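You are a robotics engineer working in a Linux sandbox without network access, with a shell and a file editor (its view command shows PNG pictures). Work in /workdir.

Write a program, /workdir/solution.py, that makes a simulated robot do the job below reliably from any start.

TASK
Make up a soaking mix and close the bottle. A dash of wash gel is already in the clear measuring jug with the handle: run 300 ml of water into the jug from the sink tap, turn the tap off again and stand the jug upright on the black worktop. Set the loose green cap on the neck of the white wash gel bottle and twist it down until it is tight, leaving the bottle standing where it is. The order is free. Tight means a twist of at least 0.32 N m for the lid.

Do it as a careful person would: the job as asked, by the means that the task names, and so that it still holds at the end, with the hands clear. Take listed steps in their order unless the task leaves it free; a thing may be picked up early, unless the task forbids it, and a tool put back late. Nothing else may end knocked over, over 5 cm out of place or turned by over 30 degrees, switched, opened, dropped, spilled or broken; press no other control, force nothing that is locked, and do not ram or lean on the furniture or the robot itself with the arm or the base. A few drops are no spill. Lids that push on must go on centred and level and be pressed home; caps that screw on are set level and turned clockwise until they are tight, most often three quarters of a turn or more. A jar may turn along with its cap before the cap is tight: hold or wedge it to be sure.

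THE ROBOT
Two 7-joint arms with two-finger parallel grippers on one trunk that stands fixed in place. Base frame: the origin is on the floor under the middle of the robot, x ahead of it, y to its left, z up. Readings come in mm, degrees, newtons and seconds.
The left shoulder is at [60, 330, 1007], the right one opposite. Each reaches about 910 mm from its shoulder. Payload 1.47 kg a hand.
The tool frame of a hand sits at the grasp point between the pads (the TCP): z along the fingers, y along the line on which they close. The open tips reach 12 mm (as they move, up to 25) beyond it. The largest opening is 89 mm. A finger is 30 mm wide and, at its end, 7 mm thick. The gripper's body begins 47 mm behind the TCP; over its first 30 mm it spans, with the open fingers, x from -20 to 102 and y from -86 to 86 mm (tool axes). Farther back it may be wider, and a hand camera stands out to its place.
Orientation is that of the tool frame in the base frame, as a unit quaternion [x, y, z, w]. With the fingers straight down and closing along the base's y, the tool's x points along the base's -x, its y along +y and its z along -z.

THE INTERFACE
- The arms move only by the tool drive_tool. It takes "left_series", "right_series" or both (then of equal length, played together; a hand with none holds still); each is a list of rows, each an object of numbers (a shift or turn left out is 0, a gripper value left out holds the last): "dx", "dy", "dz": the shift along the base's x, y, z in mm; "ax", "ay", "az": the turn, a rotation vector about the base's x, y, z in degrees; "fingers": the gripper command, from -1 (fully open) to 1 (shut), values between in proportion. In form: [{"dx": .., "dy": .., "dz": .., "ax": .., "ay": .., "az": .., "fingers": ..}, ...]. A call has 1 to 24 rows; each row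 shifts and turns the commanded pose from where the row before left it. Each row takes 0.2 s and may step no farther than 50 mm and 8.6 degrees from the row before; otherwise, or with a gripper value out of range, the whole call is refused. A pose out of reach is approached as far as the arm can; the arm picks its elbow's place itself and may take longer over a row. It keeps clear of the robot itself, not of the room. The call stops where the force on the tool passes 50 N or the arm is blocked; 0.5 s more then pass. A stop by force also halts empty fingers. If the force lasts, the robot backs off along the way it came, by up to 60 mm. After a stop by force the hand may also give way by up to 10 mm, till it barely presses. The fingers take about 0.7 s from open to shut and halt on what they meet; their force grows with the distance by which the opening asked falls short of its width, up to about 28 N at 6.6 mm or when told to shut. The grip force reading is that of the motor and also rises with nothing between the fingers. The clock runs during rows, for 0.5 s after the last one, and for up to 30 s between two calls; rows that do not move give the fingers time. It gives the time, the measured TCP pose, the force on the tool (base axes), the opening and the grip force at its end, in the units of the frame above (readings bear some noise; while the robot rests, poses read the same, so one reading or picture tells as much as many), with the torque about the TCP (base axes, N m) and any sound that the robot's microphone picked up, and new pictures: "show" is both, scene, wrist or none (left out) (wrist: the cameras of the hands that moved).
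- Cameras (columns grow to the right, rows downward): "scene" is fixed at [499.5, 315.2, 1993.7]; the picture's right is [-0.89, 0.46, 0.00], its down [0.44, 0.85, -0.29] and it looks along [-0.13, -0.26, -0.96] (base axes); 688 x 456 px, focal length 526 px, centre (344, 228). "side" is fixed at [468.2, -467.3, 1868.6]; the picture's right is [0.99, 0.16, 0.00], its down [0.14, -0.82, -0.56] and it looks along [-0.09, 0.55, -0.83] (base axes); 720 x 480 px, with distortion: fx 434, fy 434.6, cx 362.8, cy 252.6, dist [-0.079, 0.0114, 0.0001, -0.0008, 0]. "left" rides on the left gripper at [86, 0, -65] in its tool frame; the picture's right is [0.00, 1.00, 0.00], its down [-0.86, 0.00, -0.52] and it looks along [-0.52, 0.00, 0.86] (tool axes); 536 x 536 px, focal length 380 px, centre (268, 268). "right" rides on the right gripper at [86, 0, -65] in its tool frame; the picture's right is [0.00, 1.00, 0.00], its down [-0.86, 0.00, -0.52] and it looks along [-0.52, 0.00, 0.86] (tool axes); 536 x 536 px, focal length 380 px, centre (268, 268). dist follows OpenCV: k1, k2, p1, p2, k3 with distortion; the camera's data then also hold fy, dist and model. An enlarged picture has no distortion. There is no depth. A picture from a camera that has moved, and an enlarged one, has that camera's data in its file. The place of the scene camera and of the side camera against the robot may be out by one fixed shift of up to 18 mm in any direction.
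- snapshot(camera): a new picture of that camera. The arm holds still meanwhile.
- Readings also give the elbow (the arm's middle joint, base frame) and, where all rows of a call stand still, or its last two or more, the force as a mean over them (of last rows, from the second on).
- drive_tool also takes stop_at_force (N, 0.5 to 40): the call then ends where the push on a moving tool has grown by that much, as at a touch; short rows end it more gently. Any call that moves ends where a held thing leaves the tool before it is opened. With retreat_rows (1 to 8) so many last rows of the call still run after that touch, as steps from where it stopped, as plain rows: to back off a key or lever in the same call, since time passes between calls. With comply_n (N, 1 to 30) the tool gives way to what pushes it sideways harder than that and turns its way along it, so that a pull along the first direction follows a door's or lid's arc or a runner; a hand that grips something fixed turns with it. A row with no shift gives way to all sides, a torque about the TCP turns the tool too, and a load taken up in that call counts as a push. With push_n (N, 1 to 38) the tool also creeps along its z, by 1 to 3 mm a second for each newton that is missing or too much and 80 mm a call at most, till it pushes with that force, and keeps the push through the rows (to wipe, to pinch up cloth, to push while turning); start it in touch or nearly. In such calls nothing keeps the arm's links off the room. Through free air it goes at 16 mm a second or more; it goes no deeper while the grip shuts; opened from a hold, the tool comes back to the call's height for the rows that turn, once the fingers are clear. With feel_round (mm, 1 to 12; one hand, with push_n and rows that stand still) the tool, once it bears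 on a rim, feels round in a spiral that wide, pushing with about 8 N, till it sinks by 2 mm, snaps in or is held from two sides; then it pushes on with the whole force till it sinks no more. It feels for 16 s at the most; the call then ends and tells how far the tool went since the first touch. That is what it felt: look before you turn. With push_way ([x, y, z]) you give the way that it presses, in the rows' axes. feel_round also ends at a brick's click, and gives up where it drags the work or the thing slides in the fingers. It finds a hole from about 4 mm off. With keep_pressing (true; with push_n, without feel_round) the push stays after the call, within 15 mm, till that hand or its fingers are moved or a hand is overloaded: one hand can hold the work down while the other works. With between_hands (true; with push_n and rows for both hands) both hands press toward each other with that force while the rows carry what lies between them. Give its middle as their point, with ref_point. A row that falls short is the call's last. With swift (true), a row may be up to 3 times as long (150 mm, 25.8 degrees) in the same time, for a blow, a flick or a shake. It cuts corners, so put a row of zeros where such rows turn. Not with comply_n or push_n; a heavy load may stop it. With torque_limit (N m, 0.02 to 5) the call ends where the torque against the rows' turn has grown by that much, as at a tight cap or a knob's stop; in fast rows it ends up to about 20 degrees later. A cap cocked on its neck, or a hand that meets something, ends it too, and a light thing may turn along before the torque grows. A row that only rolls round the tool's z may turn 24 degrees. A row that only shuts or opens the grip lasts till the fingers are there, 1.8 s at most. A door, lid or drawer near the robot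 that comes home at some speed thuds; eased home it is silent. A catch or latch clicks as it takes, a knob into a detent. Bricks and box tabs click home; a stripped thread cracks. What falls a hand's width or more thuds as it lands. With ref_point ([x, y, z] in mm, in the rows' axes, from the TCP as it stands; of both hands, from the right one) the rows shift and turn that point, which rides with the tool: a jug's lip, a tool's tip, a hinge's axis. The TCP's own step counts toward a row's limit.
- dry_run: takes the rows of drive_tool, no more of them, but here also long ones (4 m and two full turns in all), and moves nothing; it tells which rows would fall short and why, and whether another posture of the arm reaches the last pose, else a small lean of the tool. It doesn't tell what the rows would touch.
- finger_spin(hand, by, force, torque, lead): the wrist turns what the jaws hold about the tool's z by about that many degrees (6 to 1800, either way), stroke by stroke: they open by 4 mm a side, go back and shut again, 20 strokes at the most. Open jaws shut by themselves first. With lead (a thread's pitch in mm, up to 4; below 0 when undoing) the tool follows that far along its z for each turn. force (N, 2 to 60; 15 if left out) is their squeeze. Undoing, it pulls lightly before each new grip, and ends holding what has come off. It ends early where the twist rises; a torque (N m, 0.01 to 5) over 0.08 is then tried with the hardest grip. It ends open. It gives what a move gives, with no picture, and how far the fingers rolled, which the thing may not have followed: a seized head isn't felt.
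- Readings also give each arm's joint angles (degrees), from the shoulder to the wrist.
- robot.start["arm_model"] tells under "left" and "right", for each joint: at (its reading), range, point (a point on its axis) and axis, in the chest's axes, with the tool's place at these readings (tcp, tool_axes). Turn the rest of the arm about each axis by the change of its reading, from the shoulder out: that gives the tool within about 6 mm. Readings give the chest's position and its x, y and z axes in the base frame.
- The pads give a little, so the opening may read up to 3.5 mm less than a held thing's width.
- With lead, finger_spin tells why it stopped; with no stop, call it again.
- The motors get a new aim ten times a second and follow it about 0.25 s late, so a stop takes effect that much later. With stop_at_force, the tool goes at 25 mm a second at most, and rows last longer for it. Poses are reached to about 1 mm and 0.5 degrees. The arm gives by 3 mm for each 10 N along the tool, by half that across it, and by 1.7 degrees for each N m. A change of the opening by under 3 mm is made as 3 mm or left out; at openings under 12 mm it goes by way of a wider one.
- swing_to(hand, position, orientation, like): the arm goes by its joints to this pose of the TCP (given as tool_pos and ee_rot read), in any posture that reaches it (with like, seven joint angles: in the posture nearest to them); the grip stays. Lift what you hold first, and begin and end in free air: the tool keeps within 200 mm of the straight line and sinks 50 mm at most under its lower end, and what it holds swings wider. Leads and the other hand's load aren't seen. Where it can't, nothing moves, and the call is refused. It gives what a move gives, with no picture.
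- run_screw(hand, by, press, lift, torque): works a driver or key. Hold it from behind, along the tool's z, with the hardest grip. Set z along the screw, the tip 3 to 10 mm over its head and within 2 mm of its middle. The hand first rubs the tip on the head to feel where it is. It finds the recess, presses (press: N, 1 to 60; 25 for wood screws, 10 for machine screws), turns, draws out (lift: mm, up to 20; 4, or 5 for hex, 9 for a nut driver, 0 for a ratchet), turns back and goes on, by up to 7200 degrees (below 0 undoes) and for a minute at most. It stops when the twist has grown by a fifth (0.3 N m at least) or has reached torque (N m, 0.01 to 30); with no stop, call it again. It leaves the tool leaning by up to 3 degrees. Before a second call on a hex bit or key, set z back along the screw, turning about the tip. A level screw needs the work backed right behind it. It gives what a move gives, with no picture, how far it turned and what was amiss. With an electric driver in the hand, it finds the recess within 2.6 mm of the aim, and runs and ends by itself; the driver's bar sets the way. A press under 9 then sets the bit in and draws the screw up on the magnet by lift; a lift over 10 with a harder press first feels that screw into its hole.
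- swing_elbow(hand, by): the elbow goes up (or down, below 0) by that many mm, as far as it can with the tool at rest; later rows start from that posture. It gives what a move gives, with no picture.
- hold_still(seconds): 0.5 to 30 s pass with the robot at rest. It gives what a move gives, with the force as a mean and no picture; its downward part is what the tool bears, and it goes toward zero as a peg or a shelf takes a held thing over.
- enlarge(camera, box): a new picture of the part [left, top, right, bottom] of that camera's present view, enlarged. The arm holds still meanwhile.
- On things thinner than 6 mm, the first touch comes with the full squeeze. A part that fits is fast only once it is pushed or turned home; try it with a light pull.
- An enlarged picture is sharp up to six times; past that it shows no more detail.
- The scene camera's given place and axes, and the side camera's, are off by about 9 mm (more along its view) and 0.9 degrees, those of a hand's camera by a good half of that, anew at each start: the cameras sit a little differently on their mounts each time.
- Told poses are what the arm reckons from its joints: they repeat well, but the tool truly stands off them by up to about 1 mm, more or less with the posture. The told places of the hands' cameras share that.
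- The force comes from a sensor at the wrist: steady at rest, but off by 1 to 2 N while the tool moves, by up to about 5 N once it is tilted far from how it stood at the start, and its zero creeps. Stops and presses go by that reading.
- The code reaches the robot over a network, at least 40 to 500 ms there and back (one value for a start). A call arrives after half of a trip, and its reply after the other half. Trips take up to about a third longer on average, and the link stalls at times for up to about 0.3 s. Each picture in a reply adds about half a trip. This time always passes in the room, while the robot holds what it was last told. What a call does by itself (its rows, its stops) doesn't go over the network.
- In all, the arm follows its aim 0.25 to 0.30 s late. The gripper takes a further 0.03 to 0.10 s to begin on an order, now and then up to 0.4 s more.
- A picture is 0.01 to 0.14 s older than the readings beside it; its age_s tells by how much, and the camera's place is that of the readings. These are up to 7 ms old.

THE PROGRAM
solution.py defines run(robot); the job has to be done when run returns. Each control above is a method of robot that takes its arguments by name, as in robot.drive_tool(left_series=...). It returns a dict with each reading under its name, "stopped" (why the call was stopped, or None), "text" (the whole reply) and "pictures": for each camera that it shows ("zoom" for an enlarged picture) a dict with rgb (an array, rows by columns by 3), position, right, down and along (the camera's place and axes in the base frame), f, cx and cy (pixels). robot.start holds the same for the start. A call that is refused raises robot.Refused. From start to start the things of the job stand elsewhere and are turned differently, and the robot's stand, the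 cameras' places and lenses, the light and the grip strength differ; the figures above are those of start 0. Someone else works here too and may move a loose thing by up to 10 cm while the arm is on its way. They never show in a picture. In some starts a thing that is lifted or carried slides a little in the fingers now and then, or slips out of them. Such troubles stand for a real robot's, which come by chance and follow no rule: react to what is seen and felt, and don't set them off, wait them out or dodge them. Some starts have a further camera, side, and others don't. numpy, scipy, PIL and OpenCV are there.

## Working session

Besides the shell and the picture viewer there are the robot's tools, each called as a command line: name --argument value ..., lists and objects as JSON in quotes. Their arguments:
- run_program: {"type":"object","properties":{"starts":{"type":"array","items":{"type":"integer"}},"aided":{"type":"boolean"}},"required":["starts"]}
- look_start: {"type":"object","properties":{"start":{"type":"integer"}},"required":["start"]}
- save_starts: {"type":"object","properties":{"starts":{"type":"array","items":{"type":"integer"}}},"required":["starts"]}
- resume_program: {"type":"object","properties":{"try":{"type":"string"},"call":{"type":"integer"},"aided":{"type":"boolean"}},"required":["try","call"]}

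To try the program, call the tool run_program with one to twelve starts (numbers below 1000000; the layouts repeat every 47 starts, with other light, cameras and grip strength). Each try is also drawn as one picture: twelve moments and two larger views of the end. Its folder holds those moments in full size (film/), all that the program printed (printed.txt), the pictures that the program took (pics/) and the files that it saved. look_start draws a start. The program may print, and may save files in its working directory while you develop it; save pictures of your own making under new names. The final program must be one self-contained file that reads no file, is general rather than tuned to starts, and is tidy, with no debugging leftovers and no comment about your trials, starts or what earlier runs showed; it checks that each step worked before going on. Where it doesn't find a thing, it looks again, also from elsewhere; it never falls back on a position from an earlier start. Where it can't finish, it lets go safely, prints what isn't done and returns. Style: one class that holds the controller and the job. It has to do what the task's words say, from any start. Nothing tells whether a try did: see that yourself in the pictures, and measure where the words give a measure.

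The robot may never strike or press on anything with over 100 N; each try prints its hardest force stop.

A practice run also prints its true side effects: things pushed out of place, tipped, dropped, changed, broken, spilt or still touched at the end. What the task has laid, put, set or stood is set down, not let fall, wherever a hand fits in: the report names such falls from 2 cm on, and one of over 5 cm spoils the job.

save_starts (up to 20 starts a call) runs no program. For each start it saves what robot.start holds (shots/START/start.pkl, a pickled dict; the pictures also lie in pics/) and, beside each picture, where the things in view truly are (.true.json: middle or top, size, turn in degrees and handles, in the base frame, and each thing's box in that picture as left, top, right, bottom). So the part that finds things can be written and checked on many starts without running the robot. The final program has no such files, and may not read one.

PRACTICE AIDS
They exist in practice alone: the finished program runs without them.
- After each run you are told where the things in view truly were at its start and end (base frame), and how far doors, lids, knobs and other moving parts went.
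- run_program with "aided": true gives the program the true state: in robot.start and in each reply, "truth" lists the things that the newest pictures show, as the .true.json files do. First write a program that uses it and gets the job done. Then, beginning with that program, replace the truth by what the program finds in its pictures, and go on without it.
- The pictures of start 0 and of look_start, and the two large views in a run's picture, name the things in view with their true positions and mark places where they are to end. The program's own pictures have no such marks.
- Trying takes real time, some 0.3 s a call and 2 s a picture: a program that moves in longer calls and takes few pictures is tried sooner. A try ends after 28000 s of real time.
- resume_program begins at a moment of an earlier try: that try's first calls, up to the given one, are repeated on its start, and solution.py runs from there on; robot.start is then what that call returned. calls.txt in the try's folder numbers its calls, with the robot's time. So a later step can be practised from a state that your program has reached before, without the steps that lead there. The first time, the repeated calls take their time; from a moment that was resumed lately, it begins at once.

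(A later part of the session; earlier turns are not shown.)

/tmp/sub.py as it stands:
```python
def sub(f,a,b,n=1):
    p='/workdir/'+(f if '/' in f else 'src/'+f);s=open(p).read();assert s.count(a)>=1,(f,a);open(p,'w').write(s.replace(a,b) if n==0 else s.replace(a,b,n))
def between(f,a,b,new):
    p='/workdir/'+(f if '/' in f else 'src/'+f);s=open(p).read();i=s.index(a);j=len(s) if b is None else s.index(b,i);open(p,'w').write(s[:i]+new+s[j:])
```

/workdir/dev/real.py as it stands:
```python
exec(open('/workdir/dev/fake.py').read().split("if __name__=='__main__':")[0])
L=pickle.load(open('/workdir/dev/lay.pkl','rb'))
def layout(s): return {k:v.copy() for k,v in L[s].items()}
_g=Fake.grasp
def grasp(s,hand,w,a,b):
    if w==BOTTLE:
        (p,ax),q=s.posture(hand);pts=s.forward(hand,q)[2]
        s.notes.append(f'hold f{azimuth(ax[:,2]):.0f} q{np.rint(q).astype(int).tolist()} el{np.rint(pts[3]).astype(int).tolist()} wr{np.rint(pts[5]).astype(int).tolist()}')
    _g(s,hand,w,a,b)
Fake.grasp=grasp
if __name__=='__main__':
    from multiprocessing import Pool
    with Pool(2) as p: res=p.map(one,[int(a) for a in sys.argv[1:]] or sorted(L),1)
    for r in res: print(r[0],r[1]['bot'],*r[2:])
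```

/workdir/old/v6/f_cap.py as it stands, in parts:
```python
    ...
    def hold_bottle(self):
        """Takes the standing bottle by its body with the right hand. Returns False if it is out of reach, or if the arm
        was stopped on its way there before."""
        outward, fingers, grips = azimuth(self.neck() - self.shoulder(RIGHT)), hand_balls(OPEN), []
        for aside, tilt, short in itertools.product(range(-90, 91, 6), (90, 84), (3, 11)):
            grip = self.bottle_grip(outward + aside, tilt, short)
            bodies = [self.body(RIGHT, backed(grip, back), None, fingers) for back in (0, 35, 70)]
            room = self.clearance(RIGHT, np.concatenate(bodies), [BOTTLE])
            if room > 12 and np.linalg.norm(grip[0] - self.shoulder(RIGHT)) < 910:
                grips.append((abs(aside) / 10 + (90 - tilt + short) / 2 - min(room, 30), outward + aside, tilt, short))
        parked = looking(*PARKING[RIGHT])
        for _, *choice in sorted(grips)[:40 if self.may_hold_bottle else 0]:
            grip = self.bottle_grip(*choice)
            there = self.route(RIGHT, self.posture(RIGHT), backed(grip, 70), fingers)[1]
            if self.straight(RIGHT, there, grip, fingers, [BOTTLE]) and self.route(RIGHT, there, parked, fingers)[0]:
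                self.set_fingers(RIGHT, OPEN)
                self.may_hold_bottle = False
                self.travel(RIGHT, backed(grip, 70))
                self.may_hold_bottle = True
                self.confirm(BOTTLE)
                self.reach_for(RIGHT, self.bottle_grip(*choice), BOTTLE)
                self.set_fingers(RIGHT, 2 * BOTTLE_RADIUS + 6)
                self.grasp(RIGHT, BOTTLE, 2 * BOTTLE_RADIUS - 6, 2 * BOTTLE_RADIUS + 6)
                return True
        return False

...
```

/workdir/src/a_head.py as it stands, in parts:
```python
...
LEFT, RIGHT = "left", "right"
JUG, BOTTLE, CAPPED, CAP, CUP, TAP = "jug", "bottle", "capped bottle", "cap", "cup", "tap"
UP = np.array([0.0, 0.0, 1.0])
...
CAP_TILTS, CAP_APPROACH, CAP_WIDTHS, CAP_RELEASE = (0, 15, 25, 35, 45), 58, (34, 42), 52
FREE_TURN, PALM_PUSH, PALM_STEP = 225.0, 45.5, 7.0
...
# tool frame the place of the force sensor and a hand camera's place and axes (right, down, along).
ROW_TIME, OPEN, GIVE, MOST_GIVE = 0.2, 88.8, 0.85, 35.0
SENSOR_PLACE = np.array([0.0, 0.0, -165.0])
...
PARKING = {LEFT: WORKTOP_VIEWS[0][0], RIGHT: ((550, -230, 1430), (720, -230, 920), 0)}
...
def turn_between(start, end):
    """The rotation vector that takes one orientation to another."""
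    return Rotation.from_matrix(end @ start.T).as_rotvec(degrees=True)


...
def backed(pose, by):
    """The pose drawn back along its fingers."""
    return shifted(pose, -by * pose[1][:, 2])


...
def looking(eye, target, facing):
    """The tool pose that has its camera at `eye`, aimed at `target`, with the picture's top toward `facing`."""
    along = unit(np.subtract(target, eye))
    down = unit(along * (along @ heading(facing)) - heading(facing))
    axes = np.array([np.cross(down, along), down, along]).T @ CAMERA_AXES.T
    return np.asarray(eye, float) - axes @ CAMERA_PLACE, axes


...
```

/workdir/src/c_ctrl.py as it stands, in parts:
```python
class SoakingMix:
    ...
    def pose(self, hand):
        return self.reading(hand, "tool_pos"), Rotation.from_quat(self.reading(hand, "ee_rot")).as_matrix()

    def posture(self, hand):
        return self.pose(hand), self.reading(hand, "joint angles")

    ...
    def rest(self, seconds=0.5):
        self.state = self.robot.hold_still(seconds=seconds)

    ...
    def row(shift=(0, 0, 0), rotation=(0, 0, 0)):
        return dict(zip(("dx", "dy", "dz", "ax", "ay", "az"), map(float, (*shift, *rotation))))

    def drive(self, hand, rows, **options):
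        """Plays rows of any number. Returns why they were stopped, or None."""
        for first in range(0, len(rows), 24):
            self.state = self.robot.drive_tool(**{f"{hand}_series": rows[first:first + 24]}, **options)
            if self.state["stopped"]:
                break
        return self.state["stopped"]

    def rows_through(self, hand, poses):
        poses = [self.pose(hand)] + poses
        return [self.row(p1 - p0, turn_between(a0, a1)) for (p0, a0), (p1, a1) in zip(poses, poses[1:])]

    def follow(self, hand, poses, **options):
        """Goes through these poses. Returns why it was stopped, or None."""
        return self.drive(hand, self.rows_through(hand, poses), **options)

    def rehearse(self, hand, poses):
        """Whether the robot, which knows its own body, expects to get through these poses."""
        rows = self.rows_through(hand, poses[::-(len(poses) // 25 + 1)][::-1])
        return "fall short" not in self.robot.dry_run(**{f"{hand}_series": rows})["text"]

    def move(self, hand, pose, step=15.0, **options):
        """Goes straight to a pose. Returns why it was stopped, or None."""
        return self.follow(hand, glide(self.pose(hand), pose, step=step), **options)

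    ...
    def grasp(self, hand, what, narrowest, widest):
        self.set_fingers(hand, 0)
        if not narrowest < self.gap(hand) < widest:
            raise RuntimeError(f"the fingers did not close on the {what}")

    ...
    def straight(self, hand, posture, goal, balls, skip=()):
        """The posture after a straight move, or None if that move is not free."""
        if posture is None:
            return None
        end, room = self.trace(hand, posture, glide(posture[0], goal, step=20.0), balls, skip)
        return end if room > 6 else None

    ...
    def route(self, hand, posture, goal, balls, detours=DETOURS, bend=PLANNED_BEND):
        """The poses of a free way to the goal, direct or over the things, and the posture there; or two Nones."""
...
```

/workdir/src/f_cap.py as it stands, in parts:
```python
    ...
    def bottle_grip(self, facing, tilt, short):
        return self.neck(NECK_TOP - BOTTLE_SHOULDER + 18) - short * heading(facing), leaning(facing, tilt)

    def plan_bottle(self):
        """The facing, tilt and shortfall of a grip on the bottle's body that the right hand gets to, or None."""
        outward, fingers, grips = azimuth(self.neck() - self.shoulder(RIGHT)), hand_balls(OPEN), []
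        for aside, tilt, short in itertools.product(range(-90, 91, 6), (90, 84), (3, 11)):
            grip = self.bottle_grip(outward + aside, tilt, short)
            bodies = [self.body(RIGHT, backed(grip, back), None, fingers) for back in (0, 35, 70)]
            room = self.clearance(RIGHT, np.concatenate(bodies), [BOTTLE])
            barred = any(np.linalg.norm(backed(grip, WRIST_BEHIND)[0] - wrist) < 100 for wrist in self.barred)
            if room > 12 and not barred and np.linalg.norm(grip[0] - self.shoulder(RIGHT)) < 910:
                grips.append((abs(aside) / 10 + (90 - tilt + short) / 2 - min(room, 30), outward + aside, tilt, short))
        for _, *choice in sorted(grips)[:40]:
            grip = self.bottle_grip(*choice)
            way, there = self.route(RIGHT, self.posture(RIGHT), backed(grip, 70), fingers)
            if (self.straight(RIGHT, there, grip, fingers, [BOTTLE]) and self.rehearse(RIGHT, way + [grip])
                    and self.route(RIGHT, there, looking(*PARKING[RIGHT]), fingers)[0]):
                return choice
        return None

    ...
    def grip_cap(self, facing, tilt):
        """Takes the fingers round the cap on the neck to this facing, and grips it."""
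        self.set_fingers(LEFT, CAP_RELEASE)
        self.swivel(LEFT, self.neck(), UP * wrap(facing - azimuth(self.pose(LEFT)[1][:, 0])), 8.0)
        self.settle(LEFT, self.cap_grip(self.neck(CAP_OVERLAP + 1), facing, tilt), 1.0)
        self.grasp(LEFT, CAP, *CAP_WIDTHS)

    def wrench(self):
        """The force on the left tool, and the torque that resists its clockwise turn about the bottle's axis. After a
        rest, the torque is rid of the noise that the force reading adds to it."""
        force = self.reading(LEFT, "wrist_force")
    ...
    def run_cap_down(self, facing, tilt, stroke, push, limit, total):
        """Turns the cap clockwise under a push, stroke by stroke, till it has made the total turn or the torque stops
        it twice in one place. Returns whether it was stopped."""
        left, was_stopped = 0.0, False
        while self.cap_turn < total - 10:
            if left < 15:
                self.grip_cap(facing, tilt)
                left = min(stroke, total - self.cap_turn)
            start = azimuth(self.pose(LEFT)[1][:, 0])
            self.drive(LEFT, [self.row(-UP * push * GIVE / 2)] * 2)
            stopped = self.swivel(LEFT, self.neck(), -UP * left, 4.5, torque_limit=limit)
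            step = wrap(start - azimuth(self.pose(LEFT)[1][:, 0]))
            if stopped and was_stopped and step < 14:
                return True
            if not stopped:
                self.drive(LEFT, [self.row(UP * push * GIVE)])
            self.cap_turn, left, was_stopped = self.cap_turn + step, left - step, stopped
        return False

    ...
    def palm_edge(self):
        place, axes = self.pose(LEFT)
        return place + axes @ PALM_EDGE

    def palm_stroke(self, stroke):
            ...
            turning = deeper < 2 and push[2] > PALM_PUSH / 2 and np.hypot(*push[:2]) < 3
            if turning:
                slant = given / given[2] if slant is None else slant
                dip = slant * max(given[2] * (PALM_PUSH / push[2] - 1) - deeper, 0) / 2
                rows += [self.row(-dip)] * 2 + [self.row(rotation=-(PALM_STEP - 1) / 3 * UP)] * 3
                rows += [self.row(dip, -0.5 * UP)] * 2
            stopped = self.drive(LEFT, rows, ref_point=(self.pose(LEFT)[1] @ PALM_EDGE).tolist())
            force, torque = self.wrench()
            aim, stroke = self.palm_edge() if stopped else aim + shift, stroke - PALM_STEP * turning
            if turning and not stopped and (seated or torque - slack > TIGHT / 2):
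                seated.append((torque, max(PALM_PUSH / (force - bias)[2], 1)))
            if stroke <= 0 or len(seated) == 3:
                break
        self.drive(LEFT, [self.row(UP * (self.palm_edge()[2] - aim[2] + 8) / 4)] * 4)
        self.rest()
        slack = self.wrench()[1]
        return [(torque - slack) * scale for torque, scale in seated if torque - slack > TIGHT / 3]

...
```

```bash
cd /workdir; for s in 1307 22 18 6; do echo == $s; awk '/>> tighten_pressed/{c++} c>=1' runs/048_start$s/log.txt | grep -E "wrench|<< palm|<< plan_palm|PIC|run_cap" | sed -E "s/\('measuring[^)]*\),? ?//; s/, \('sink[^)]*\)//" | awk '/wrench/{gsub(/ +/," ");sub(/ wrench/,"");printf "%s;",$0;next}{print "\n"substr($0,1,160)}' | grep -v '^$'; done
```

```text
== 1307
>> run_cap_down
<< run_cap_down True cpu 0.1 water 0.0
<< plan_palm (50.01588565650316, 42, 84) cpu 3.3 water 0.0
   PIC 23 [('wash gel bot', [786.0, 432.0, 1019.0], -68.0, 0), ('lid', [786.0, 432.0, 1115.0], 153.0, 0)]
 0.020 [-0.32 -0.28 -0.09]; 0.018 [0.8 0.2 6.7]; 0.015 [ 1.6 0.7 18. ]; 0.033 [ 2.3 1.1 28.4]; 0.029 [ 2.6 1.3 33.3]; -0.009 [ 2.7 1.5 33.4]; -0.013 [ 2.8 0.8 33.1]; -0.027 [ 2.8 1. 33.5]; -0.019 [ 2.6 0. 32.7]; 0.019 [-2.5 -0.2 32.1]; 0.068 [-2.7 -1.4 31. ]; 0.069 [-0.9 -0.5 3.1]; 0.044 [-1.3 -1.1 11.7]; 0.055 [ 2.2 0.3 21.8]; 0.009 [-0.8 -0.2 2.5]; 0.028 [-0.1 -0.6 12.4]; 0.030 [ 2. 0.3 22.6]; 0.024 [ 0. -0.9 3.4]; 0.027 [ 0.9 -0.1 13.5]; 0.038 [ 1.9 0.2 23.1]; 0.003 [-0.1 -0.5 3.8]; 0.021 [ 0.7 -0.1 13.4]; 0.034 [ 1.6 0.2 22.8]; 0.039 [ 0.4 -0.6 3.5]; 0.032 [ 0.8 -0.3 13.4]; 0.043 [ 1.7 -0.3 22.9]; -0.020 [ 0.1 -0.2 4.5]; 0.026 [ 0.8 -0.2 13.8]; 0.033 [ 1.6 -0.1 23.8]; -0.027 [1. 0.1 3.8]; 0.019 [ 0.8 -0.1 14.3]; 0.018 [ 1.4 0.2 23.9]; 0.014 [ 0.5 -0.7 4.1]; 0.013 [ 0.7 0.2 14.7]; -0.003 [ 1.3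 0.1 24. ]; -0.019 [ 0.1 -0.2 4.6]; 0.028 [ 0.6 0. 15.2]; 0.016 [ 1.2 0. 25. ]; 0.047 [ 2.1 1.1 35.5]; 0.045 [-0.1 -0.7 5.1]; 0.021 [ 0.8 0.1 14.6]; 0.025 [ 1.7 0. 24.5]; 0.019 [ 0.5 -0.6 5.1]; 0.027 [ 0.9 0. 14.7]; 0.034 [ 1.6 0.2 24.3]; 0.064 [ 0.6 -0.7 4.9]; 0.030 [ 1.1 -0.1 14.6]; 0.042 [ 1.8 0.2 24.4]; 0.017 [ 0.5 -0.4 5.4]; 0.021 [ 1.3 0. 15.4]; 0.031 [ 1.9 0.2 24.4]; 0.049 [ 0.5 -0.6 4.3]; 0.028 [ 1. -0.2 14.7]; 0.045 [ 1.8 0. 24.1]; 0.064 [ 0. -0.9 4.4]; 0.055 [ 1.4 -0.4 14.4]; 0.034 [ 2. 0.3 24.2]; 0.023 [ 0.7 -0.2 5. ]; 0.049 [ 1. -0.7 14.6]; 0.062 [ 1.9 -0.3 24.4]; 0.040 [ 0.2 -1.2 4.8]; 0.044 [-0.34 -0.61 -0.39];
<< palm_stroke [] cpu 0.4 water 0.0
<< plan_palm (50.041489103928086, 42, 84) cpu 2.9 water 0.0
   PIC 24 [('wash gel bot', [785.0, 431.0, 1019.0], -70.0, 0), ('lid', [785.0, 431.0, 1115.0], 124.0, 0)]
 0.027 [-0.07 -0.32 0.39]; 0.020 [ 0.7 -0.2 5.6]; 0.042 [ 1.8 0.5 17.3]; 0.053 [ 2.4 0.9 28.5]; 0.033 [ 2.7 1.3 33.6]; 0.013 [ 2.6 1.5 33.7]; -0.004 [ 2.8 0.8 33.6]; -0.021 [ 2.8 0.9 33.6]; -0.024 [ 2.6 0.5 33.3]; 0.057 [-4.1 -1.4 32.5]; 0.035 [-1.8 -0.6 32.1]; -0.002 [ 1.7 0.6 32. ]; 0.017 [-0.9 -0.3 2.3]; 0.033 [-0.6 0. 12.8]; 0.024 [ 2.4 0.9 22.7]; -0.022 [-0.5 0.7 2.9]; 0.066 [-1.3 -0.3 13.3]; 0.025 [ 2.2 0.8 23.3]; -0.010 [ 0.3 -0.1 4.1]; 0.020 [ 1.1 0.1 14.1]; 0.022 [ 2.1 0.7 23.6]; 0.057 [ 0.8 -0.7 3.9]; 0.003 [ 1. 0.9 13.7]; 0.012 [ 1.7 1. 23.2]; -0.015 [0.7 0. 4.5]; 0.015 [ 1. 0.7 14.1]; 0.012 [ 1.7 1. 23.6]; -0.002 [ 0.5 -0.3 4. ]; 0.038 [ 1.1 0. 14.7]; 0.006 [ 1.3 0.9 25.6]; 0.031 [ 2.6 1.2 35. ]; 0.062 [ 1.1 -0.7 4.8]; 0.022 [ 1.1 0.1 15. ]; 0.009 [ 1.7 0.9 24.7]; -0.012 [ 2.5 1.3 35.4]; -0.009 [ 0.7 -0.4 5.6]; 0.010 [ 1.2 0.1 15.1]; 0.018 [ 1.8 0.9 24.8]; 0.014 [ 2.8 1.6 34.2]; 0.008 [ 2.5 0.7 34.8]; 0.074 [ 2.8 0.1 34.2]; 0.097 [ 2.8 -0.9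 34.2]; 0.098 [ 0.8 -0.2 34.7]; 0.106 [-0.9 -1.2 5.1]; 0.069 [-0.1 -0.7 14.2]; 0.059 [ 2.6 -0.3 24.1]; 0.105 [-1. -1.7 4.6]; 0.059 [ 1.8 -0.3 14.2]; 0.044 [ 2.7 -0.4 24.4]; 0.043 [ 3.7 0.7 34.4]; 0.020 [-0.7 -0.9 4.6]; 0.054 [ 2. -0.4 14.9]; 0.034 [ 2.1 -0.4 24.4]; 0.034 [ 4.2 -0.2 34.6]; 0.057 [-0.4 -1.2 5.2]; 0.045 [-0.4 -0.8 14.9]; 0.048 [ 2.3 -0.3 24.5]; 0.018 [-1.2 -0.7 5.1]; 0.048 [ 1.9 -0.3 14.7]; 0.058 [ 2.3 -0.3 24.7]; 0.072 [ 4. 0. 34.9]; 0.061 [-0.14 -0.73 -0.4 ];
<< palm_stroke [] cpu 0.4 water 0.0
<< plan_palm (49.954493077086155, 42, 84) cpu 2.9 water 0.0
   PIC 25 [('wash gel bot', [784.0, 430.0, 1019.0], -72.0, 0), ('lid', [784.0, 430.0, 1115.0], 75.0, 0)]
 0.021 [-0.11 -0.26 0.36]; 0.048 [ 1.1 -0.1 6.4]; 0.045 [ 2.1 0.7 17.5]; 0.042 [ 2.8 1.1 28.2]; 0.031 [ 3. 1.3 32.8]; 0.019 [ 3.1 1.3 32.8]; 0.017 [ 3.1 1.2 33. ]; -0.002 [ 2.9 0.3 32.8]; 0.041 [-0.1 -0.1 32.8]; -0.007 [-1.8 -0.1 31.7]; 0.069 [ 1.4 -0.1 31.8]; 0.018 [-3.8 -0.4 29.9]; 0.010 [-1. 0.2 30.6]; 0.074 [ 0.1 -0.1 31.2]; 0.079 [ 2.7 0. 30.8]; 0.088 [-1.9 -0.3 30.7]; 0.084 [ 1.8 -0.3 30.8]; 0.080 [-0.9 -1. 31.5]; 0.108 [ 2.6 -1.3 32.1]; 0.097 [ 0.9 -1.3 31.9]; 0.234 [ 3.5 -1.4 33.3]; 0.083 [-3.8 -1.9 32.8]; 0.121 [ 0.6 -1. 32.9]; 0.225 [ 3.8 -1.4 34.6]; 0.048 [-0.25 -0.64 -0.49];
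<< palm_stroke [np.float64(0.2565313445569139), np.float64(0.23480973272472577)] cpu 0.2 water 0.0
<< plan_palm (49.88560165742814, 42, 84) cpu 2.8 water 0.0
   PIC 26 [('wash gel bot', [784.0, 429.0, 1019.0], -75.0, 0), ('lid', [784.0, 429.0, 1114.0], -8.0, 0)]
 -0.009 [-0.42 -0.13 0.43]; -0.004 [ 0.4 -0.7 5. ]; -0.017 [ 1.7 0. 16.5]; 0.027 [ 2.3 0.5 26.7]; 0.014 [ 2.9 0. 32.8]; 0.001 [ 3. 0.7 33.3]; -0.006 [ 2.8 0.6 33.3]; -0.003 [ 2.8 -0.3 33.3]; -0.007 [ 2.1 0.1 33.3]; 0.216 [-4.5 -0.8 32.5]; 0.135 [ 1.4 0.2 32.9]; 0.261 [-3. 0.6 32.6]; 0.235 [-0.6 0.8 32.2]; 0.000 [-0.58 -0.37 0.07];
<< palm_stroke [np.float64(0.3069056936896683), np.float64(0.36888110539598135), np.float64(0.33678372487 cpu 0.1 water 0.0
   PIC 27 [('wash gel bot', [785.0, 430.0, 1019.0], -87.0, 0), ('lid', [785.0, 430.0, 1114.0], -27.0, 0)]
   PIC 28 [('wash gel bot', [785.0, 430.0, 1019.0], -59.0, 0), ('lid', [785.0, 430.0, 1114.0], 1.0, 0)]
== 22
>> run_cap_down
<< run_cap_down False cpu 0.2 water 0.0
<< plan_palm (44.378876185174796, 32, 84) cpu 2.0 water 0.0
   PIC 11 [('wash gel bot', [744.0, 360.0, 1019.0], 133.0, 0), ('lid', [744.0, 360.0, 1114.0], 52.0, 0)]
 0.060 [ 0.97 -0.92 -1.42]; 0.057 [ 2.3 -1.2 4.9]; 0.070 [ 3.5 -0.6 17.2]; 0.062 [ 4.1 0. 28.3]; 0.068 [ 4. -0.6 33.8]; 0.096 [ 1.5 -0.7 34. ]; 0.098 [ 1.3 -0.9 33. ]; 0.103 [ 0.4 -0.8 32.2]; 0.087 [ 1.1 -1.2 32.2]; 0.146 [ 3.3 -0.9 31.5]; 0.285 [-0.8 -0.5 31. ]; 0.310 [ 1.3 -1.4 31.1]; 0.313 [ 1. -0.7 31.4]; 0.008 [ 1.02 -0.44 -1.01];
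<< palm_stroke [np.float64(0.3885831771200483), np.float64(0.4221354196783006), np.float64(0.422707335592 cpu 0.1 water 0.0
   PIC 12 [('wash gel bot', [744.0, 360.0, 1019.0], 126.0, 0), ('lid', [744.0, 360.0, 1114.0], 5.0, 0)]
== 18
>> run_cap_down
<< run_cap_down False cpu 0.2 water 0.0
<< plan_palm (48.58554493476892, 22, 84) cpu 1.1 water 0.0
   PIC 11 [('wash gel bot', [713.0, 411.0, 1019.0], 153.0, 0), ('lid', [713.0, 411.0, 1114.0], 50.0, 0)]
 -0.010 [ 0.24 -0.13 -0.09]; -0.015 [1.6 0.3 6.9]; -0.016 [ 2.4 0.7 19. ]; 0.022 [ 2.1 -0.2 31.5]; 0.008 [ 3.7 0.5 37.2]; 0.037 [-1.5 -0.9 37.4]; 0.017 [ 0.7 0.5 37. ]; 0.033 [ 0.2 -0.1 35.7]; 0.008 [ 1.9 -0.4 35.5]; 0.127 [-0.9 -1.3 34.7]; 0.252 [-0.4 -0.9 34.6]; 0.369 [ 0.4 0.3 34.4]; 0.179 [ 4.5 0.8 35. ]; -0.018 [ 0.18 -0.14 -0.08];
<< palm_stroke [np.float64(0.35495093153175117), np.float64(0.5108521761200496), np.float64(0.25567031672 cpu 0.1 water 0.0
   PIC 12 [('wash gel bot', [713.0, 411.0, 1019.0], 146.0, 0), ('lid', [713.0, 411.0, 1114.0], 2.0, 0)]
== 6
>> run_cap_down
<< run_cap_down False cpu 0.2 water 0.0
<< plan_palm (49.440762572551286, 22, 84) cpu 1.1 water 0.0
   PIC 11 [('wash gel bot', [703.0, 417.0, 1019.0], 30.0, 0), ('lid', [703.0, 417.0, 1114.0], 73.0, 0)]
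 -0.030 [-0.83 0.59 0.37]; -0.009 [0.1 0.6 5.8]; 0.011 [ 0.5 -0.7 19.2]; 0.011 [ 2.2 -0.1 31.5]; 0.030 [-0.2 -0.2 39.5]; 0.029 [ 1.1 0.9 39.4]; 0.017 [-1.4 0. 39.6]; 0.021 [-0.9 0.2 37.6]; 0.104 [-2.3 -0.1 37.4]; 0.259 [-1.5 0.2 37.1]; 0.264 [-1.8 -0.1 37.3]; 0.293 [-1.9 -0.2 38. ]; -0.012 [-0.63 0.48 0.14];
<< palm_stroke [np.float64(0.3362098242943024), np.float64(0.33981913545088144), np.float64(0.36859403704 cpu 0.1 water 0.0
   PIC 12 [('wash gel bot', [703.0, 417.0, 1019.0], 24.0, 0), ('lid', [703.0, 417.0, 1114.0], 26.0, 0)]
```

```bash
cd /workdir; awk '/>> palm_stroke/{c++} c==1' runs/048_start1307/log.txt | grep -v wrench | sed -n '8,22p' | cut -c1-400; echo; awk '/>> palm_stroke/{c++} c==3' runs/048_start1307/log.txt | grep -v wrench | sed -n '1,26p' | cut -c1-250; grep -c STOP runs/048_start1307/log.txt
```

```text
 425.5 l n=2   [815.6, 467.1, 1099.7] F [2.8, 1.0, 33.5] T [-0.91, 1.25, 0.04] g 88.8 0.0 q [6, 43, -18, 50, -19, 58, 52]  
 426.6 l n=2   [815.7, 467.1, 1099.6] F [2.6, 0.0, 32.7] T [-0.87, 1.21, 0.07] g 88.8 0.1 q [5, 43, -18, 50, -18, 58, 52]  
 429.2 l n=9   [820.4, 462.9, 1099.5] F [-2.5, -0.2, 32.1] T [-0.67, 1.17, -0.05] g 88.8 0.0 q [4, 40, -15, 56, -18, 52, 45]  
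 431.8 l n=9   [823.9, 458.8, 1099.7] F [-2.7, -1.4, 31.0] T [-0.5, 1.19, 0.05] g 88.8 0.1 q [2, 38, -12, 60, -17, 47, 38]  
 435.0 l n=9   [826.6, 453.9, 1100.0] F [-0.9, -0.5, 3.1] T [0.06, 0.1, 0.07] g 88.8 0.2 q [-1, 36, -8, 62, -14, 44, 30]  STOP stopped in row 9 (left hand): the arm was blocked (hand on something outside); the commanded pose is now the measured one
 436.2 l n=2   [826.2, 454.0, 1100.3] F [-1.3, -1.1, 11.7] T [-0.04, 0.44, 0.06] g 88.8 0.2 q [-1, 35, -8, 64, -15, 42, 31]  
 437.3 l n=2   [825.9, 454.0, 1100.2] F [2.2, 0.3, 21.8] T [-0.21, 0.98, 0.09] g 88.8 0.1 q [-1, 35, -8, 64, -15, 42, 31]  
 439.0 l n=2   [826.4, 454.3, 1100.7] F [-0.8, -0.2, 2.5] T [0.01, 0.05, 0.0] g 88.8 0.0 q [-1, 36, -8, 63, -14, 43, 30]  STOP stopped in row 2 (left hand): the arm was blocked (hand on something outside); the commanded pose is now the measured one
 440.1 l n=2   [826.2, 453.7, 1100.8] F [-0.1, -0.6, 12.4] T [0.02, 0.55, 0.05] g 88.8 0.1 q [-1, 35, -8, 65, -15, 41, 31]  
 441.3 l n=2   [825.9, 453.7, 1100.4] F [2.0, 0.3, 22.6] T [-0.18, 1.02, 0.06] g 88.8 0.2 q [-1, 35, -8, 65, -15, 41, 31]  
 443.0 l n=2   [825.9, 453.6, 1100.6] F [0.0, -0.9, 3.4] T [0.06, 0.16, 0.06] g 88.8 0.1 q [-1, 35, -8, 64, -14, 42, 30]  STOP stopped in row 2 (left hand): the arm was blocked (hand on something outside); the commanded pose is now the measured one
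 444.1 l n=2   [825.2, 453.7, 1101.0] F [0.9, -0.1, 13.5] T [0.0, 0.65, 0.05] g 88.8 0.2 q [-1, 34, -8, 66, -14, 41, 30]  
 445.3 l n=2   [824.8, 453.5, 1100.6] F [1.9, 0.2, 23.1] T [-0.17, 1.04, 0.07] g 88.8 0.0 q [-1, 34, -8, 66, -14, 40, 30]  
 446.9 l n=2   [824.7, 453.3, 1100.7] F [-0.1, -0.5, 3.8] T [0.05, 0.11, 0.02] g 88.8 0.0 q [-1, 35, -8, 65, -14, 42, 30]  STOP stopped in row 2 (left hand): the arm was blocked (hand on something outside); the commanded pose is now the measured one
 448.1 l n=2   [824.3, 454.1, 1101.0] F [0.7, -0.1, 13.4] T [0.01, 0.62, 0.04] g 88.8 0.0 q [-1, 34, -8, 67, -14, 40, 30]  

>> palm_stroke
 627.7 l n=2   [813.5, 465.9, 1099.9] F [1.1, -0.1, 6.4] T [-0.19, 0.23, 0.09] g 88.8 0.1 q [1, 42, -8, 51, -28, 60, 55]  
 628.8 l n=2   [812.4, 465.7, 1099.3] F [2.1, 0.7, 17.5] T [-0.58, 0.58, 0.1] g 88.8 0.2 q [1, 41, -8, 52, -28, 59, 55]  
 630.1 l n=2   [812.3, 465.4, 1099.0] F [2.8, 1.1, 28.2] T [-0.85, 1.0, 0.11] g 88.8 0.1 q [1, 41, -8, 52, -27, 59, 55]  
 631.2 l n=2   [812.4, 465.3, 1098.8] F [3.0, 1.3, 32.8] T [-0.97, 1.2, 0.1] g 88.8 0.1 q [1, 41, -8, 52, -27, 59, 55]  
 632.4 l n=2   [812.6, 465.0, 1098.6] F [3.1, 1.3, 32.8] T [-0.95, 1.19, 0.09] g 88.8 0.1 q [1, 41, -7, 52, -27, 59, 55]  
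 633.5 l n=2   [813.4, 465.1, 1098.5] F [3.1, 1.2, 33.0] T [-0.94, 1.24, 0.09] g 88.8 0.1 q [1, 42, -7, 51, -27, 59, 55]  
 634.7 l n=2   [814.0, 465.3, 1098.6] F [2.9, 0.3, 32.8] T [-0.89, 1.22, 0.09] g 88.8 0.0 q [1, 42, -7, 51, -27, 60, 55]  
 635.9 l n=2   [814.1, 465.3, 1098.7] F [-0.1, -0.1, 32.8] T [-0.88, 1.17, 0.04] g 88.8 0.2 q [1, 42, -7, 51, -27, 59, 55]  
 638.4 l n=9   [818.2, 461.6, 1098.5] F [-1.8, -0.1, 31.7] T [-0.72, 1.17, -0.06] g 88.8 0.0 q [-1, 39, -5, 56, -26, 53, 49]  
 641.0 l n=9   [821.6, 457.1, 1098.6] F [1.4, -0.1, 31.8] T [-0.58, 1.29, 0.11] g 88.8 0.1 q [-4, 37, -2, 60, -25, 48, 42]  
 643.5 l n=9   [824.7, 452.6, 1098.4] F [-3.8, -0.4, 29.9] T [-0.43, 1.13, -0.05] g 88.8 0.1 q [-7, 36, 2, 63, -23, 44, 34]  
 644.7 l n=2   [824.7, 452.6, 1098.5] F [-1.0, 0.2, 30.6] T [-0.47, 1.22, -0.02] g 88.8 0.1 q [-7, 35, 1, 64, -23, 44, 34]  
 647.2 l n=9   [827.5, 447.7, 1098.8] F [0.1, -0.1, 31.2] T [-0.32, 1.34, 0.08] g 88.8 0.1 q [-10, 34, 6, 66, -20, 40, 26]  
 649.8 l n=9   [829.0, 442.1, 1098.6] F [2.7, 0.0, 30.8] T [-0.24, 1.37, 0.11] g 88.8 0.0 q [-14, 34, 10, 67, -17, 38, 17]  
 652.4 l n=9   [830.6, 436.8, 1098.7] F [-1.9, -0.3, 30.7] T [-0.22, 1.25, 0.09] g 88.8 0.1 q [-20, 35, 18, 68, -16, 37, 8]  
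 654.9 l n=9   [830.9, 431.5, 1098.4] F [1.8, -0.3, 30.8] T [-0.08, 1.36, 0.1] g 88.8 0.1 q [-23, 36, 23, 67, -13, 38, -1]  
 657.5 l n=9   [830.7, 425.9, 1098.3] F [-0.9, -1.0, 31.5] T [0.07, 1.34, 0.13] g 88.8 0.0 q [-27, 37, 28, 66, -10, 39, -10]  
 660.0 l n=9   [829.8, 420.5, 1098.2] F [2.6, -1.3, 32.1] T [0.2, 1.45, 0.14] g 88.8 0.0 q [-30, 39, 33, 64, -8, 42, -19]  
 662.6 l n=9   [828.4, 415.3, 1098.1] F [0.9, -1.3, 31.9] T [0.26, 1.4, 0.14] g 88.8 0.1 q [-32, 41, 37, 62, -6, 45, -27]  
 665.2 l n=9   [826.2, 410.1, 1097.5] F [3.5, -1.4, 33.3] T [0.49, 1.51, 0.22] g 88.8 0.0 q [-33, 44, 40, 57, -5, 50, -35]  
 666.3 l n=2   [826.4, 410.0, 1097.8] F [-3.8, -1.9, 32.8] T [0.48, 1.33, 0.24] g 88.8 0.1 q [-33, 44, 40, 58, -5, 50, -35]  
 667.5 l n=2   [826.3, 409.9, 1097.7] F [0.6, -1.0, 32.9] T [0.48, 1.41, 0.15] g 88.8 0.1 q [-33, 44, 40, 58, -5, 50, -35]  
 670.1 l n=9   [823.1, 404.7, 1097.6] F [3.8, -1.4, 34.6] T [0.61, 1.51, 0.18] g 88.8 0.1 q [-33, 47, 42, 52, -4, 56, -42]  
 671.6 l n=4   [826.1, 404.8, 1106.1] F [0.1, -0.8, -0.6] T [0.07, -0.04, 0.09] g 88.8 0.1 q [-31, 49, 42, 47, -4, 59, -43]  
<< palm_stroke [np.float64(0.2565313445569139), np.float64(0.23480973272472577)] cpu 0.2 water 0.0
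61
```

```bash
cd /workdir; awk '/>> set_cap_on/{c++} c>=1' runs/048_start1307/log.txt | awk '/>> tighten_pressed/{exit} {print}' | grep -E "^>>|^<<|^!!|PIC|note_slide" | sed -E "s/\('measuring[^)]*\),? ?//; s/, \('sink[^)]*\)//" | cut -c1-200 | head -90; ls -la --time-style=full-iso runs/048_*/printed.txt; nproc; uptime
```

```text
>> set_cap_on
>> plan_cap
<< plan_cap (2.1663775068957776, 35, 8.02981396757371) cpu 1.8 water 0.0
>> take_cap
   PIC 8 [('wash gel bot', [786.0, 433.0, 1019.0], -66.0, 0), ('lid', [570.0, 350.0, 928.0], -90.0, 0)]
<< take_cap None cpu 0.1 water 0.0
!! set_cap_on RuntimeError('the cap has slipped from the fingers')
!! close_bottle RuntimeError('the cap has slipped from the fingers')
>> close_bottle
>> survey
   PIC 9 [('wash gel bot', [786.0, 433.0, 1019.0], -66.0, 0)]
   PIC 10 [('wash gel bot', [786.0, 433.0, 1019.0], -66.0, 0), ('lid', [648.0, 359.0, 928.0], -78.0, 180)]
   PIC 11 [('wash gel bot', [786.0, 433.0, 1019.0], -66.0, 0), ('lid', [648.0, 359.0, 928.0], -78.0, 180)]
   PIC 12 [('wash gel bot', [786.0, 433.0, 1019.0], -66.0, 0)]
<< survey {'tap': [794.5, -224.7, -0.2], 'cup': [907.4, 200.0, 0.0], 'jug': [536.5, 52.0, 212.0], 'bottle': [787.4, 433.3, 0.0], 'cap': [653.2, 358.2, 0.0]} cpu 0.7 water 0.0
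>> set_down
<< set_down None cpu 0.0 water 0.0
>> set_cap_on
>> plan_cap
<< plan_cap (2.7169311079454443, 35, 8.076548777184225) cpu 2.0 water 0.0
>> take_cap
   PIC 13 [('wash gel bot', [786.0, 433.0, 1019.0], -66.0, 0), ('lid', [648.0, 359.0, 928.0], -78.0, 180)]
<< take_cap None cpu 0.1 water 0.0
   PIC 14 [('wash gel bot', [786.0, 433.0, 1019.0], -66.0, 0), ('lid', [737.0, 425.0, 1158.0], -72.0, 180)]
>> cap_in_hand
<< cap_in_hand [-12.00215244   0.11342518  29.80510221] cpu 0.0 water 0.0
>> feel_for_neck
<< feel_for_neck -0.10093776549570066 cpu 0.4 water 0.0
   note_slide -0.1
   PIC 15 [('wash gel bot', [786.0, 433.0, 1019.0], -66.0, 0), ('lid', [736.0, 425.0, 1158.0], -72.0, 180)]
>> cap_in_hand
<< cap_in_hand [-12.04637082   0.10187872  29.86928182] cpu 0.0 water 0.0
>> feel_for_neck
<< feel_for_neck 1.376997711832928 cpu 0.3 water 0.0
   note_slide 1.4
>> turn_cap_over
>> clear_hands
>> set_down
>> plan_stand
<< plan_stand (array([416.10219673, 186.77757147,  55.40541476]), (array([416.10219673, 186.77757147, 94 cpu 0.0 water 0.0
<< set_down None cpu 0.2 water 0.0
<< clear_hands None cpu 0.2 water 0.0
<< turn_cap_over None cpu 0.4 water 0.0
>> set_down
<< set_down None cpu 0.0 water 0.0
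!! set_cap_on RuntimeError('the cap did not go over the neck')
!! close_bottle RuntimeError('the cap did not go over the neck')
>> close_bottle
>> survey
   PIC 16 [('wash gel bot', [786.0, 433.0, 1019.0], -66.0, 0), ('lid', [416.0, 187.0, 928.0], -136.0, 0)]
   PIC 17 [('wash gel bot', [786.0, 433.0, 1019.0], -66.0, 0), ('lid', [416.0, 187.0, 928.0], -136.0, 0)]
   PIC 18 [('wash gel bot', [786.0, 433.0, 1019.0], -66.0, 0), ('lid', [416.0, 187.0, 928.0], -136.0, 0)]
   PIC 19 [('wash gel bot', [786.0, 433.0, 1019.0], -66.0, 0), ('lid', [416.0, 187.0, 928.0], -136.0, 0)]
<< survey {'tap': [794.5, -224.7, -0.2], 'cup': [907.2, 200.7, 0.0], 'jug': [536.9, 51.7, 210.0], 'bottle': [787.6, 433.1, 0.0], 'cap': [418.6, 185.9, 0.0]} cpu 0.6 water 0.0
>> set_down
<< set_down None cpu 0.0 water 0.0
>> set_cap_on
>> plan_cap
<< plan_cap (-21.901926239678858, 35, 8.05727784017176) cpu 1.8 water 0.0
>> take_cap
   PIC 20 [('wash gel bot', [786.0, 433.0, 1019.0], -66.0, 0), ('lid', [416.0, 187.0, 928.0], -136.0, 0)]
<< take_cap None cpu 0.1 water 0.0
   PIC 21 [('wash gel bot', [786.0, 433.0, 1019.0], -66.0, 0), ('lid', [738.0, 426.0, 1159.0], -107.0, 3)]
>> cap_in_hand
<< cap_in_hand [-12.08946957  -0.16415157  29.19288007] cpu 0.0 water 0.0
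>> feel_for_neck
<< feel_for_neck 10.447642262254249 cpu 0.0 water 0.0
<< set_cap_on None cpu 2.1 water 0.0
>> look_at_cap
>> plan_strokes
<< plan_strokes (30.56640430682618, 35, 45) cpu 5.6 water 0.0
   PIC 22 [('wash gel bot', [784.0, 432.0, 1019.0], -66.0, 0), ('lid', [784.0, 432.0, 1116.0], -107.0, 0)]
<< look_at_cap (30.56640430682618, 35, 45) cpu 5.7 water 0.0
>> hold_bottle
>> plan_bottle
<< plan_bottle None cpu 0.1 water 0.0
<< hold_bottle False cpu 0.1 water 0.0
-rw-r--r-- 1 agent agent 129 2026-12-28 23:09:22.174467288 +0000 runs/048_start1307/printed.txt
-rw-r--r-- 1 agent agent  30 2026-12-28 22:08:28.183384255 +0000 runs/048_start18/printed.txt
-rw-r--r-- 1 agent agent  30 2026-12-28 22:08:03.606655483 +0000 runs/048_start22/printed.txt
-rw-r--r-- 1 agent agent 109 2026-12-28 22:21:55.748268509 +0000 runs/048_start46/printed.txt
-rw-r--r-- 1 agent agent  30 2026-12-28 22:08:33.175818445 +0000 runs/048_start6/printed.txt
2
 23:11:28 up 1 day, 49 min,  0 users,  load average: 0.02, 0.01, 0.00
```

```bash
cd /workdir; cat > /tmp/e2.py <<'E'
exec(open('/tmp/sub.py').read())
between('c_ctrl.py','    def rows_through(self','    def move(self','''    def follow(self, hand, poses, **options):
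        """Goes through these poses. Returns why it was stopped, or None."""
        poses = [self.pose(hand)] + poses
        rows = [self.row(p1 - p0, turn_between(a0, a1)) for (p0, a0), (p1, a1) in zip(poses, poses[1:])]
        return self.drive(hand, rows, **options)

''')
sub('f_cap.py','''        for _, *choice in sorted(grips)[:40]:
            grip = self.bottle_grip(*choice)
            way, there = self.route(RIGHT, self.posture(RIGHT), backed(grip, 70), fingers)
            if (self.straight(RIGHT, there, grip, fingers, [BOTTLE]) and self.rehearse(RIGHT, way + [grip])
                    and self.route(RIGHT, there, looking(*PARKING[RIGHT]), fingers)[0]):
                return choice
''','''        parked = looking(*PARKING[RIGHT])
        for _, *choice in sorted(grips)[:40]:
            grip = self.bottle_grip(*choice)
            there = self.route(RIGHT, self.posture(RIGHT), backed(grip, 70), fingers)[1]
            if self.straight(RIGHT, there, grip, fingers, [BOTTLE]) and self.route(RIGHT, there, parked, fingers)[0]:
                return choice
''')
sub('f_cap.py','''        """Takes the fingers round the cap on the neck to this facing, and grips it."""
''','''        """Takes the fingers round the cap on the neck to this facing, and grips it. Returns the torque's zero there."""
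''')
sub('f_cap.py','''facing, tilt), 1.0)
        self.grasp(LEFT, CAP, *CAP_WIDTHS)
''','''facing, tilt), 1.0)
        self.rest()
        slack = self.wrench()[1]
        self.grasp(LEFT, CAP, *CAP_WIDTHS)
        return slack
''')
sub('f_cap.py','''        self.grip_cap(facing, tilt)
        self.rest()
        slack = twist = self.wrench()[1]
''','''        slack = twist = self.grip_cap(facing, tilt)
''')
sub('f_cap.py','''            aim, stroke = self.palm_edge() if stopped else aim + shift, stroke - PALM_STEP * turning
''','''            aim = self.palm_edge() - UP * (force - bias) * GIVE if stopped else aim + shift
            stroke -= PALM_STEP * turning
''')
sub('a_head.py','0.2, 88.8, 0.85, 35.0','0.2, 88.8, 0.85, 32.0')
E
python3 /tmp/e2.py; ./mk.sh; awk 'length>120' solution.py; grep -n "self.follow(" solution.py; python3 dev/real.py 38 5; mkdir -p old/v7; cp src/* old/v7/; ./mk.sh dev/log.py
```

```text
456:        return self.follow(hand, glide(self.pose(hand), pose, step=step), **options)
627:        stopped = self.follow(hand, poses)
631:            self.follow(hand, thinned([self.pose(hand)] + back[nearest:]))
1071:            if self.follow(LEFT, way + [shifted(on_rim, z * UP) for z in (15, 11, 8, 6, 4, 4)], stop_at_force=3.0):
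38 [785, 434] ['jug t40', 'cap t35', 'turn t35 s45', 'palm t42 s84 R1053'] ['Not done: the full twist'] 932 20.0
5 [520, 166] ['jug t40', 'cap t0', 'hold f29 q[-64, -83, 90, 125, 0, -39, 83] el[-18, -45, 1041] wr[332, -26, 1023]', 'turn t0 s100', 'held'] [] 883 1.3
```

run_program --starts '[508,476,506,471,482,516]'

```text
start 508: the program ran to its end; ended at 494 s after 247 calls; force stops 0; side effects: none; picture: runs/049_start508/film.png
truly, at the start (base frame, mm): measuring jug middle [517.0, 41.0, 985.0], turned -149.0 degrees; wash gel bottle middle [786.0, 433.0, 1019.0], turned -66.0 degrees
truly, at the end (base frame, mm): measuring jug middle [724.0, 118.0, 985.0], turned -119.0 degrees; wash gel bottle middle [788.0, 437.0, 1019.0], turned -80.0 degrees; sink tap middle [774.0, -283.0, 997.0], turned to -0.0 degrees (shut 0.0, open 50.0)
truly, parts that move: sink tap turns from 0 (shut) to 50 (open) degrees: -0 at the start, -0 to 1 on the way, -0 at the end
Water in the jug: 299 ml. Twist on the cap: 0.43 N m.

start 476: the program ran to its end; ended at 308 s after 173 calls; force stops 0; side effects: none; picture: runs/049_start476/film.png
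truly, at the start (base frame, mm): measuring jug middle [610.0, 103.0, 985.0], turned -96.0 degrees; wash gel bottle middle [699.0, 413.0, 1019.0], turned 37.0 degrees
truly, at the end (base frame, mm): measuring jug middle [485.0, 562.0, 985.0], turned 29.0 degrees; black worktop top [630.0, 700.0, 920.0], turned -90.0 degrees; wash gel bottle middle [702.0, 420.0, 1019.0], turned 9.0 degrees; lid middle [702.0, 420.0, 1114.0], turned -48.0 degrees; sink tap middle [774.0, -233.0, 997.0], turned to -0.0 degrees (shut 0.0, open 50.0)
truly, parts that move: sink tap turns from 0 (shut) to 50 (open) degrees: -0 at the start, -0 to 0.1 on the way, -0 at the end
Water in the jug: 301 ml. Twist on the cap: 0.38 N m.

start 506: the program ran to its end; ended at 387 s after 210 calls; force stops 0; side effects: none; picture: runs/049_start506/film.png
truly, at the start (base frame, mm): measuring jug middle [602.0, 91.0, 985.0], turned -23.0 degrees; black worktop top [630.0, 700.0, 920.0], turned -90.0 degrees; wash gel bottle middle [729.0, 351.0, 1019.0], turned -100.0 degrees
truly, at the end (base frame, mm): measuring jug middle [471.0, 312.0, 985.0], turned 22.0 degrees; black worktop top [630.0, 700.0, 920.0], turned -90.0 degrees; wash gel bottle middle [728.0, 354.0, 1019.0], turned -98.0 degrees; lid middle [728.0, 354.0, 1114.0], turned 67.0 degrees; sink tap middle [774.0, -233.0, 997.0], turned to 0.0 degrees (shut 0.0, open 50.0)
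truly, parts that move: sink tap turns from 0 (shut) to 50 (open) degrees: -0 at the start, -0 to 0.1 on the way, 0 at the end; tumble dryer power key slides from 0 (shut) to 3 (open) mm: -0 at the start, -0 to -0 on the way, -0 at the end
Water in the jug: 298 ml. Twist on the cap: 0.42 N m.

start 471: the program ran to its end; ended at 364 s after 164 calls; force stops 0; side effects: none; picture: runs/049_start471/film.png
truly, at the start (base frame, mm): measuring jug middle [577.0, 69.0, 985.0], turned -10.0 degrees; wash gel bottle middle [588.0, 476.0, 1019.0], turned 172.0 degrees; lid middle [570.0, 350.0, 928.0], turned -90.0 degrees; tumble dryer power key middle [354.0, 174.0, 808.0], slid to -0.0 (shut 0.0, open 3.0)
truly, at the end (base frame, mm): measuring jug middle [589.0, 138.0, 985.0], turned 17.0 degrees; black worktop top [630.0, 650.0, 920.0], turned -90.0 degrees; wash gel bottle middle [588.0, 480.0, 1019.0], turned 158.0 degrees; lid middle [588.0, 480.0, 1114.0], turned -4.0 degrees; sink tap middle [774.0, -283.0, 997.0], turned to -0.0 degrees (shut 0.0, open 50.0)
truly, parts that move: tumble dryer power key slides from 0 (shut) to 3 (open) mm: -0 at the start, -0 to -0 on the way, -0 at the end; sink tap turns from 0 (shut) to 50 (open) degrees: -0 at the start, -0 to 1.3 on the way, -0 at the end
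Water in the jug: 299 ml. Twist on the cap: 0.45 N m.

start 482: the program ran to its end; ended at 283 s after 172 calls; force stops 0; side effects: none; picture: runs/049_start482/film.png
truly, at the start (base frame, mm): measuring jug middle [639.0, 65.0, 985.0], turned -115.0 degrees; wash gel bottle middle [671.0, 341.0, 1019.0], turned 64.0 degrees
truly, at the end (base frame, mm): measuring jug middle [481.0, 498.0, 985.0], turned 9.0 degrees; wash gel bottle middle [670.0, 341.0, 1019.0], turned 64.0 degrees; lid middle [670.0, 341.0, 1114.0], turned -37.0 degrees; sink tap middle [774.0, -283.0, 997.0], turned to -0.0 degrees (shut 0.0, open 50.0)
truly, parts that move: sink tap turns from 0 (shut) to 50 (open) degrees: -0 at the start, -0 to 0.3 on the way, -0 at the end
Water in the jug: 304 ml. Twist on the cap: 0.52 N m.

start 516: the program ran to its end; ended at 543 s after 364 calls; force stops 0; side effects: none; picture: runs/049_start516/film.png
truly, at the start (base frame, mm): measuring jug middle [639.0, 40.0, 985.0], turned -107.0 degrees; wash gel bottle middle [422.0, 81.0, 1019.0], turned -109.0 degrees; dosing cup middle [633.0, 200.0, 955.0], turned -90.0 degrees; lid middle [570.0, 350.0, 928.0], turned -90.0 degrees; tumble dryer power key middle [354.0, 173.0, 808.0], slid to -0.0 (shut 0.0, open 3.0)
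truly, at the end (base frame, mm): measuring jug middle [808.0, 122.0, 985.0], turned -17.0 degrees; wash gel bottle middle [422.0, 81.0, 1019.0], turned -109.0 degrees; lid middle [422.0, 81.0, 1114.0], turned 168.0 degrees; sink tap middle [774.0, -283.0, 997.0], turned to -0.0 degrees (shut 0.0, open 50.0)
truly, parts that move: tumble dryer power key slides from 0 (shut) to 3 (open) mm: -0 at the start, -0 to -0 on the way, -0 at the end; sink tap turns from 0 (shut) to 50 (open) degrees: -0 at the start, -0 to -0 on the way, -0 at the end
close_bottle: the cap has slipped from the fingers
close_bottle: the cap did not go over the neck
Water in the jug: 298 ml. Twist on the cap: 0.44 N m.
```

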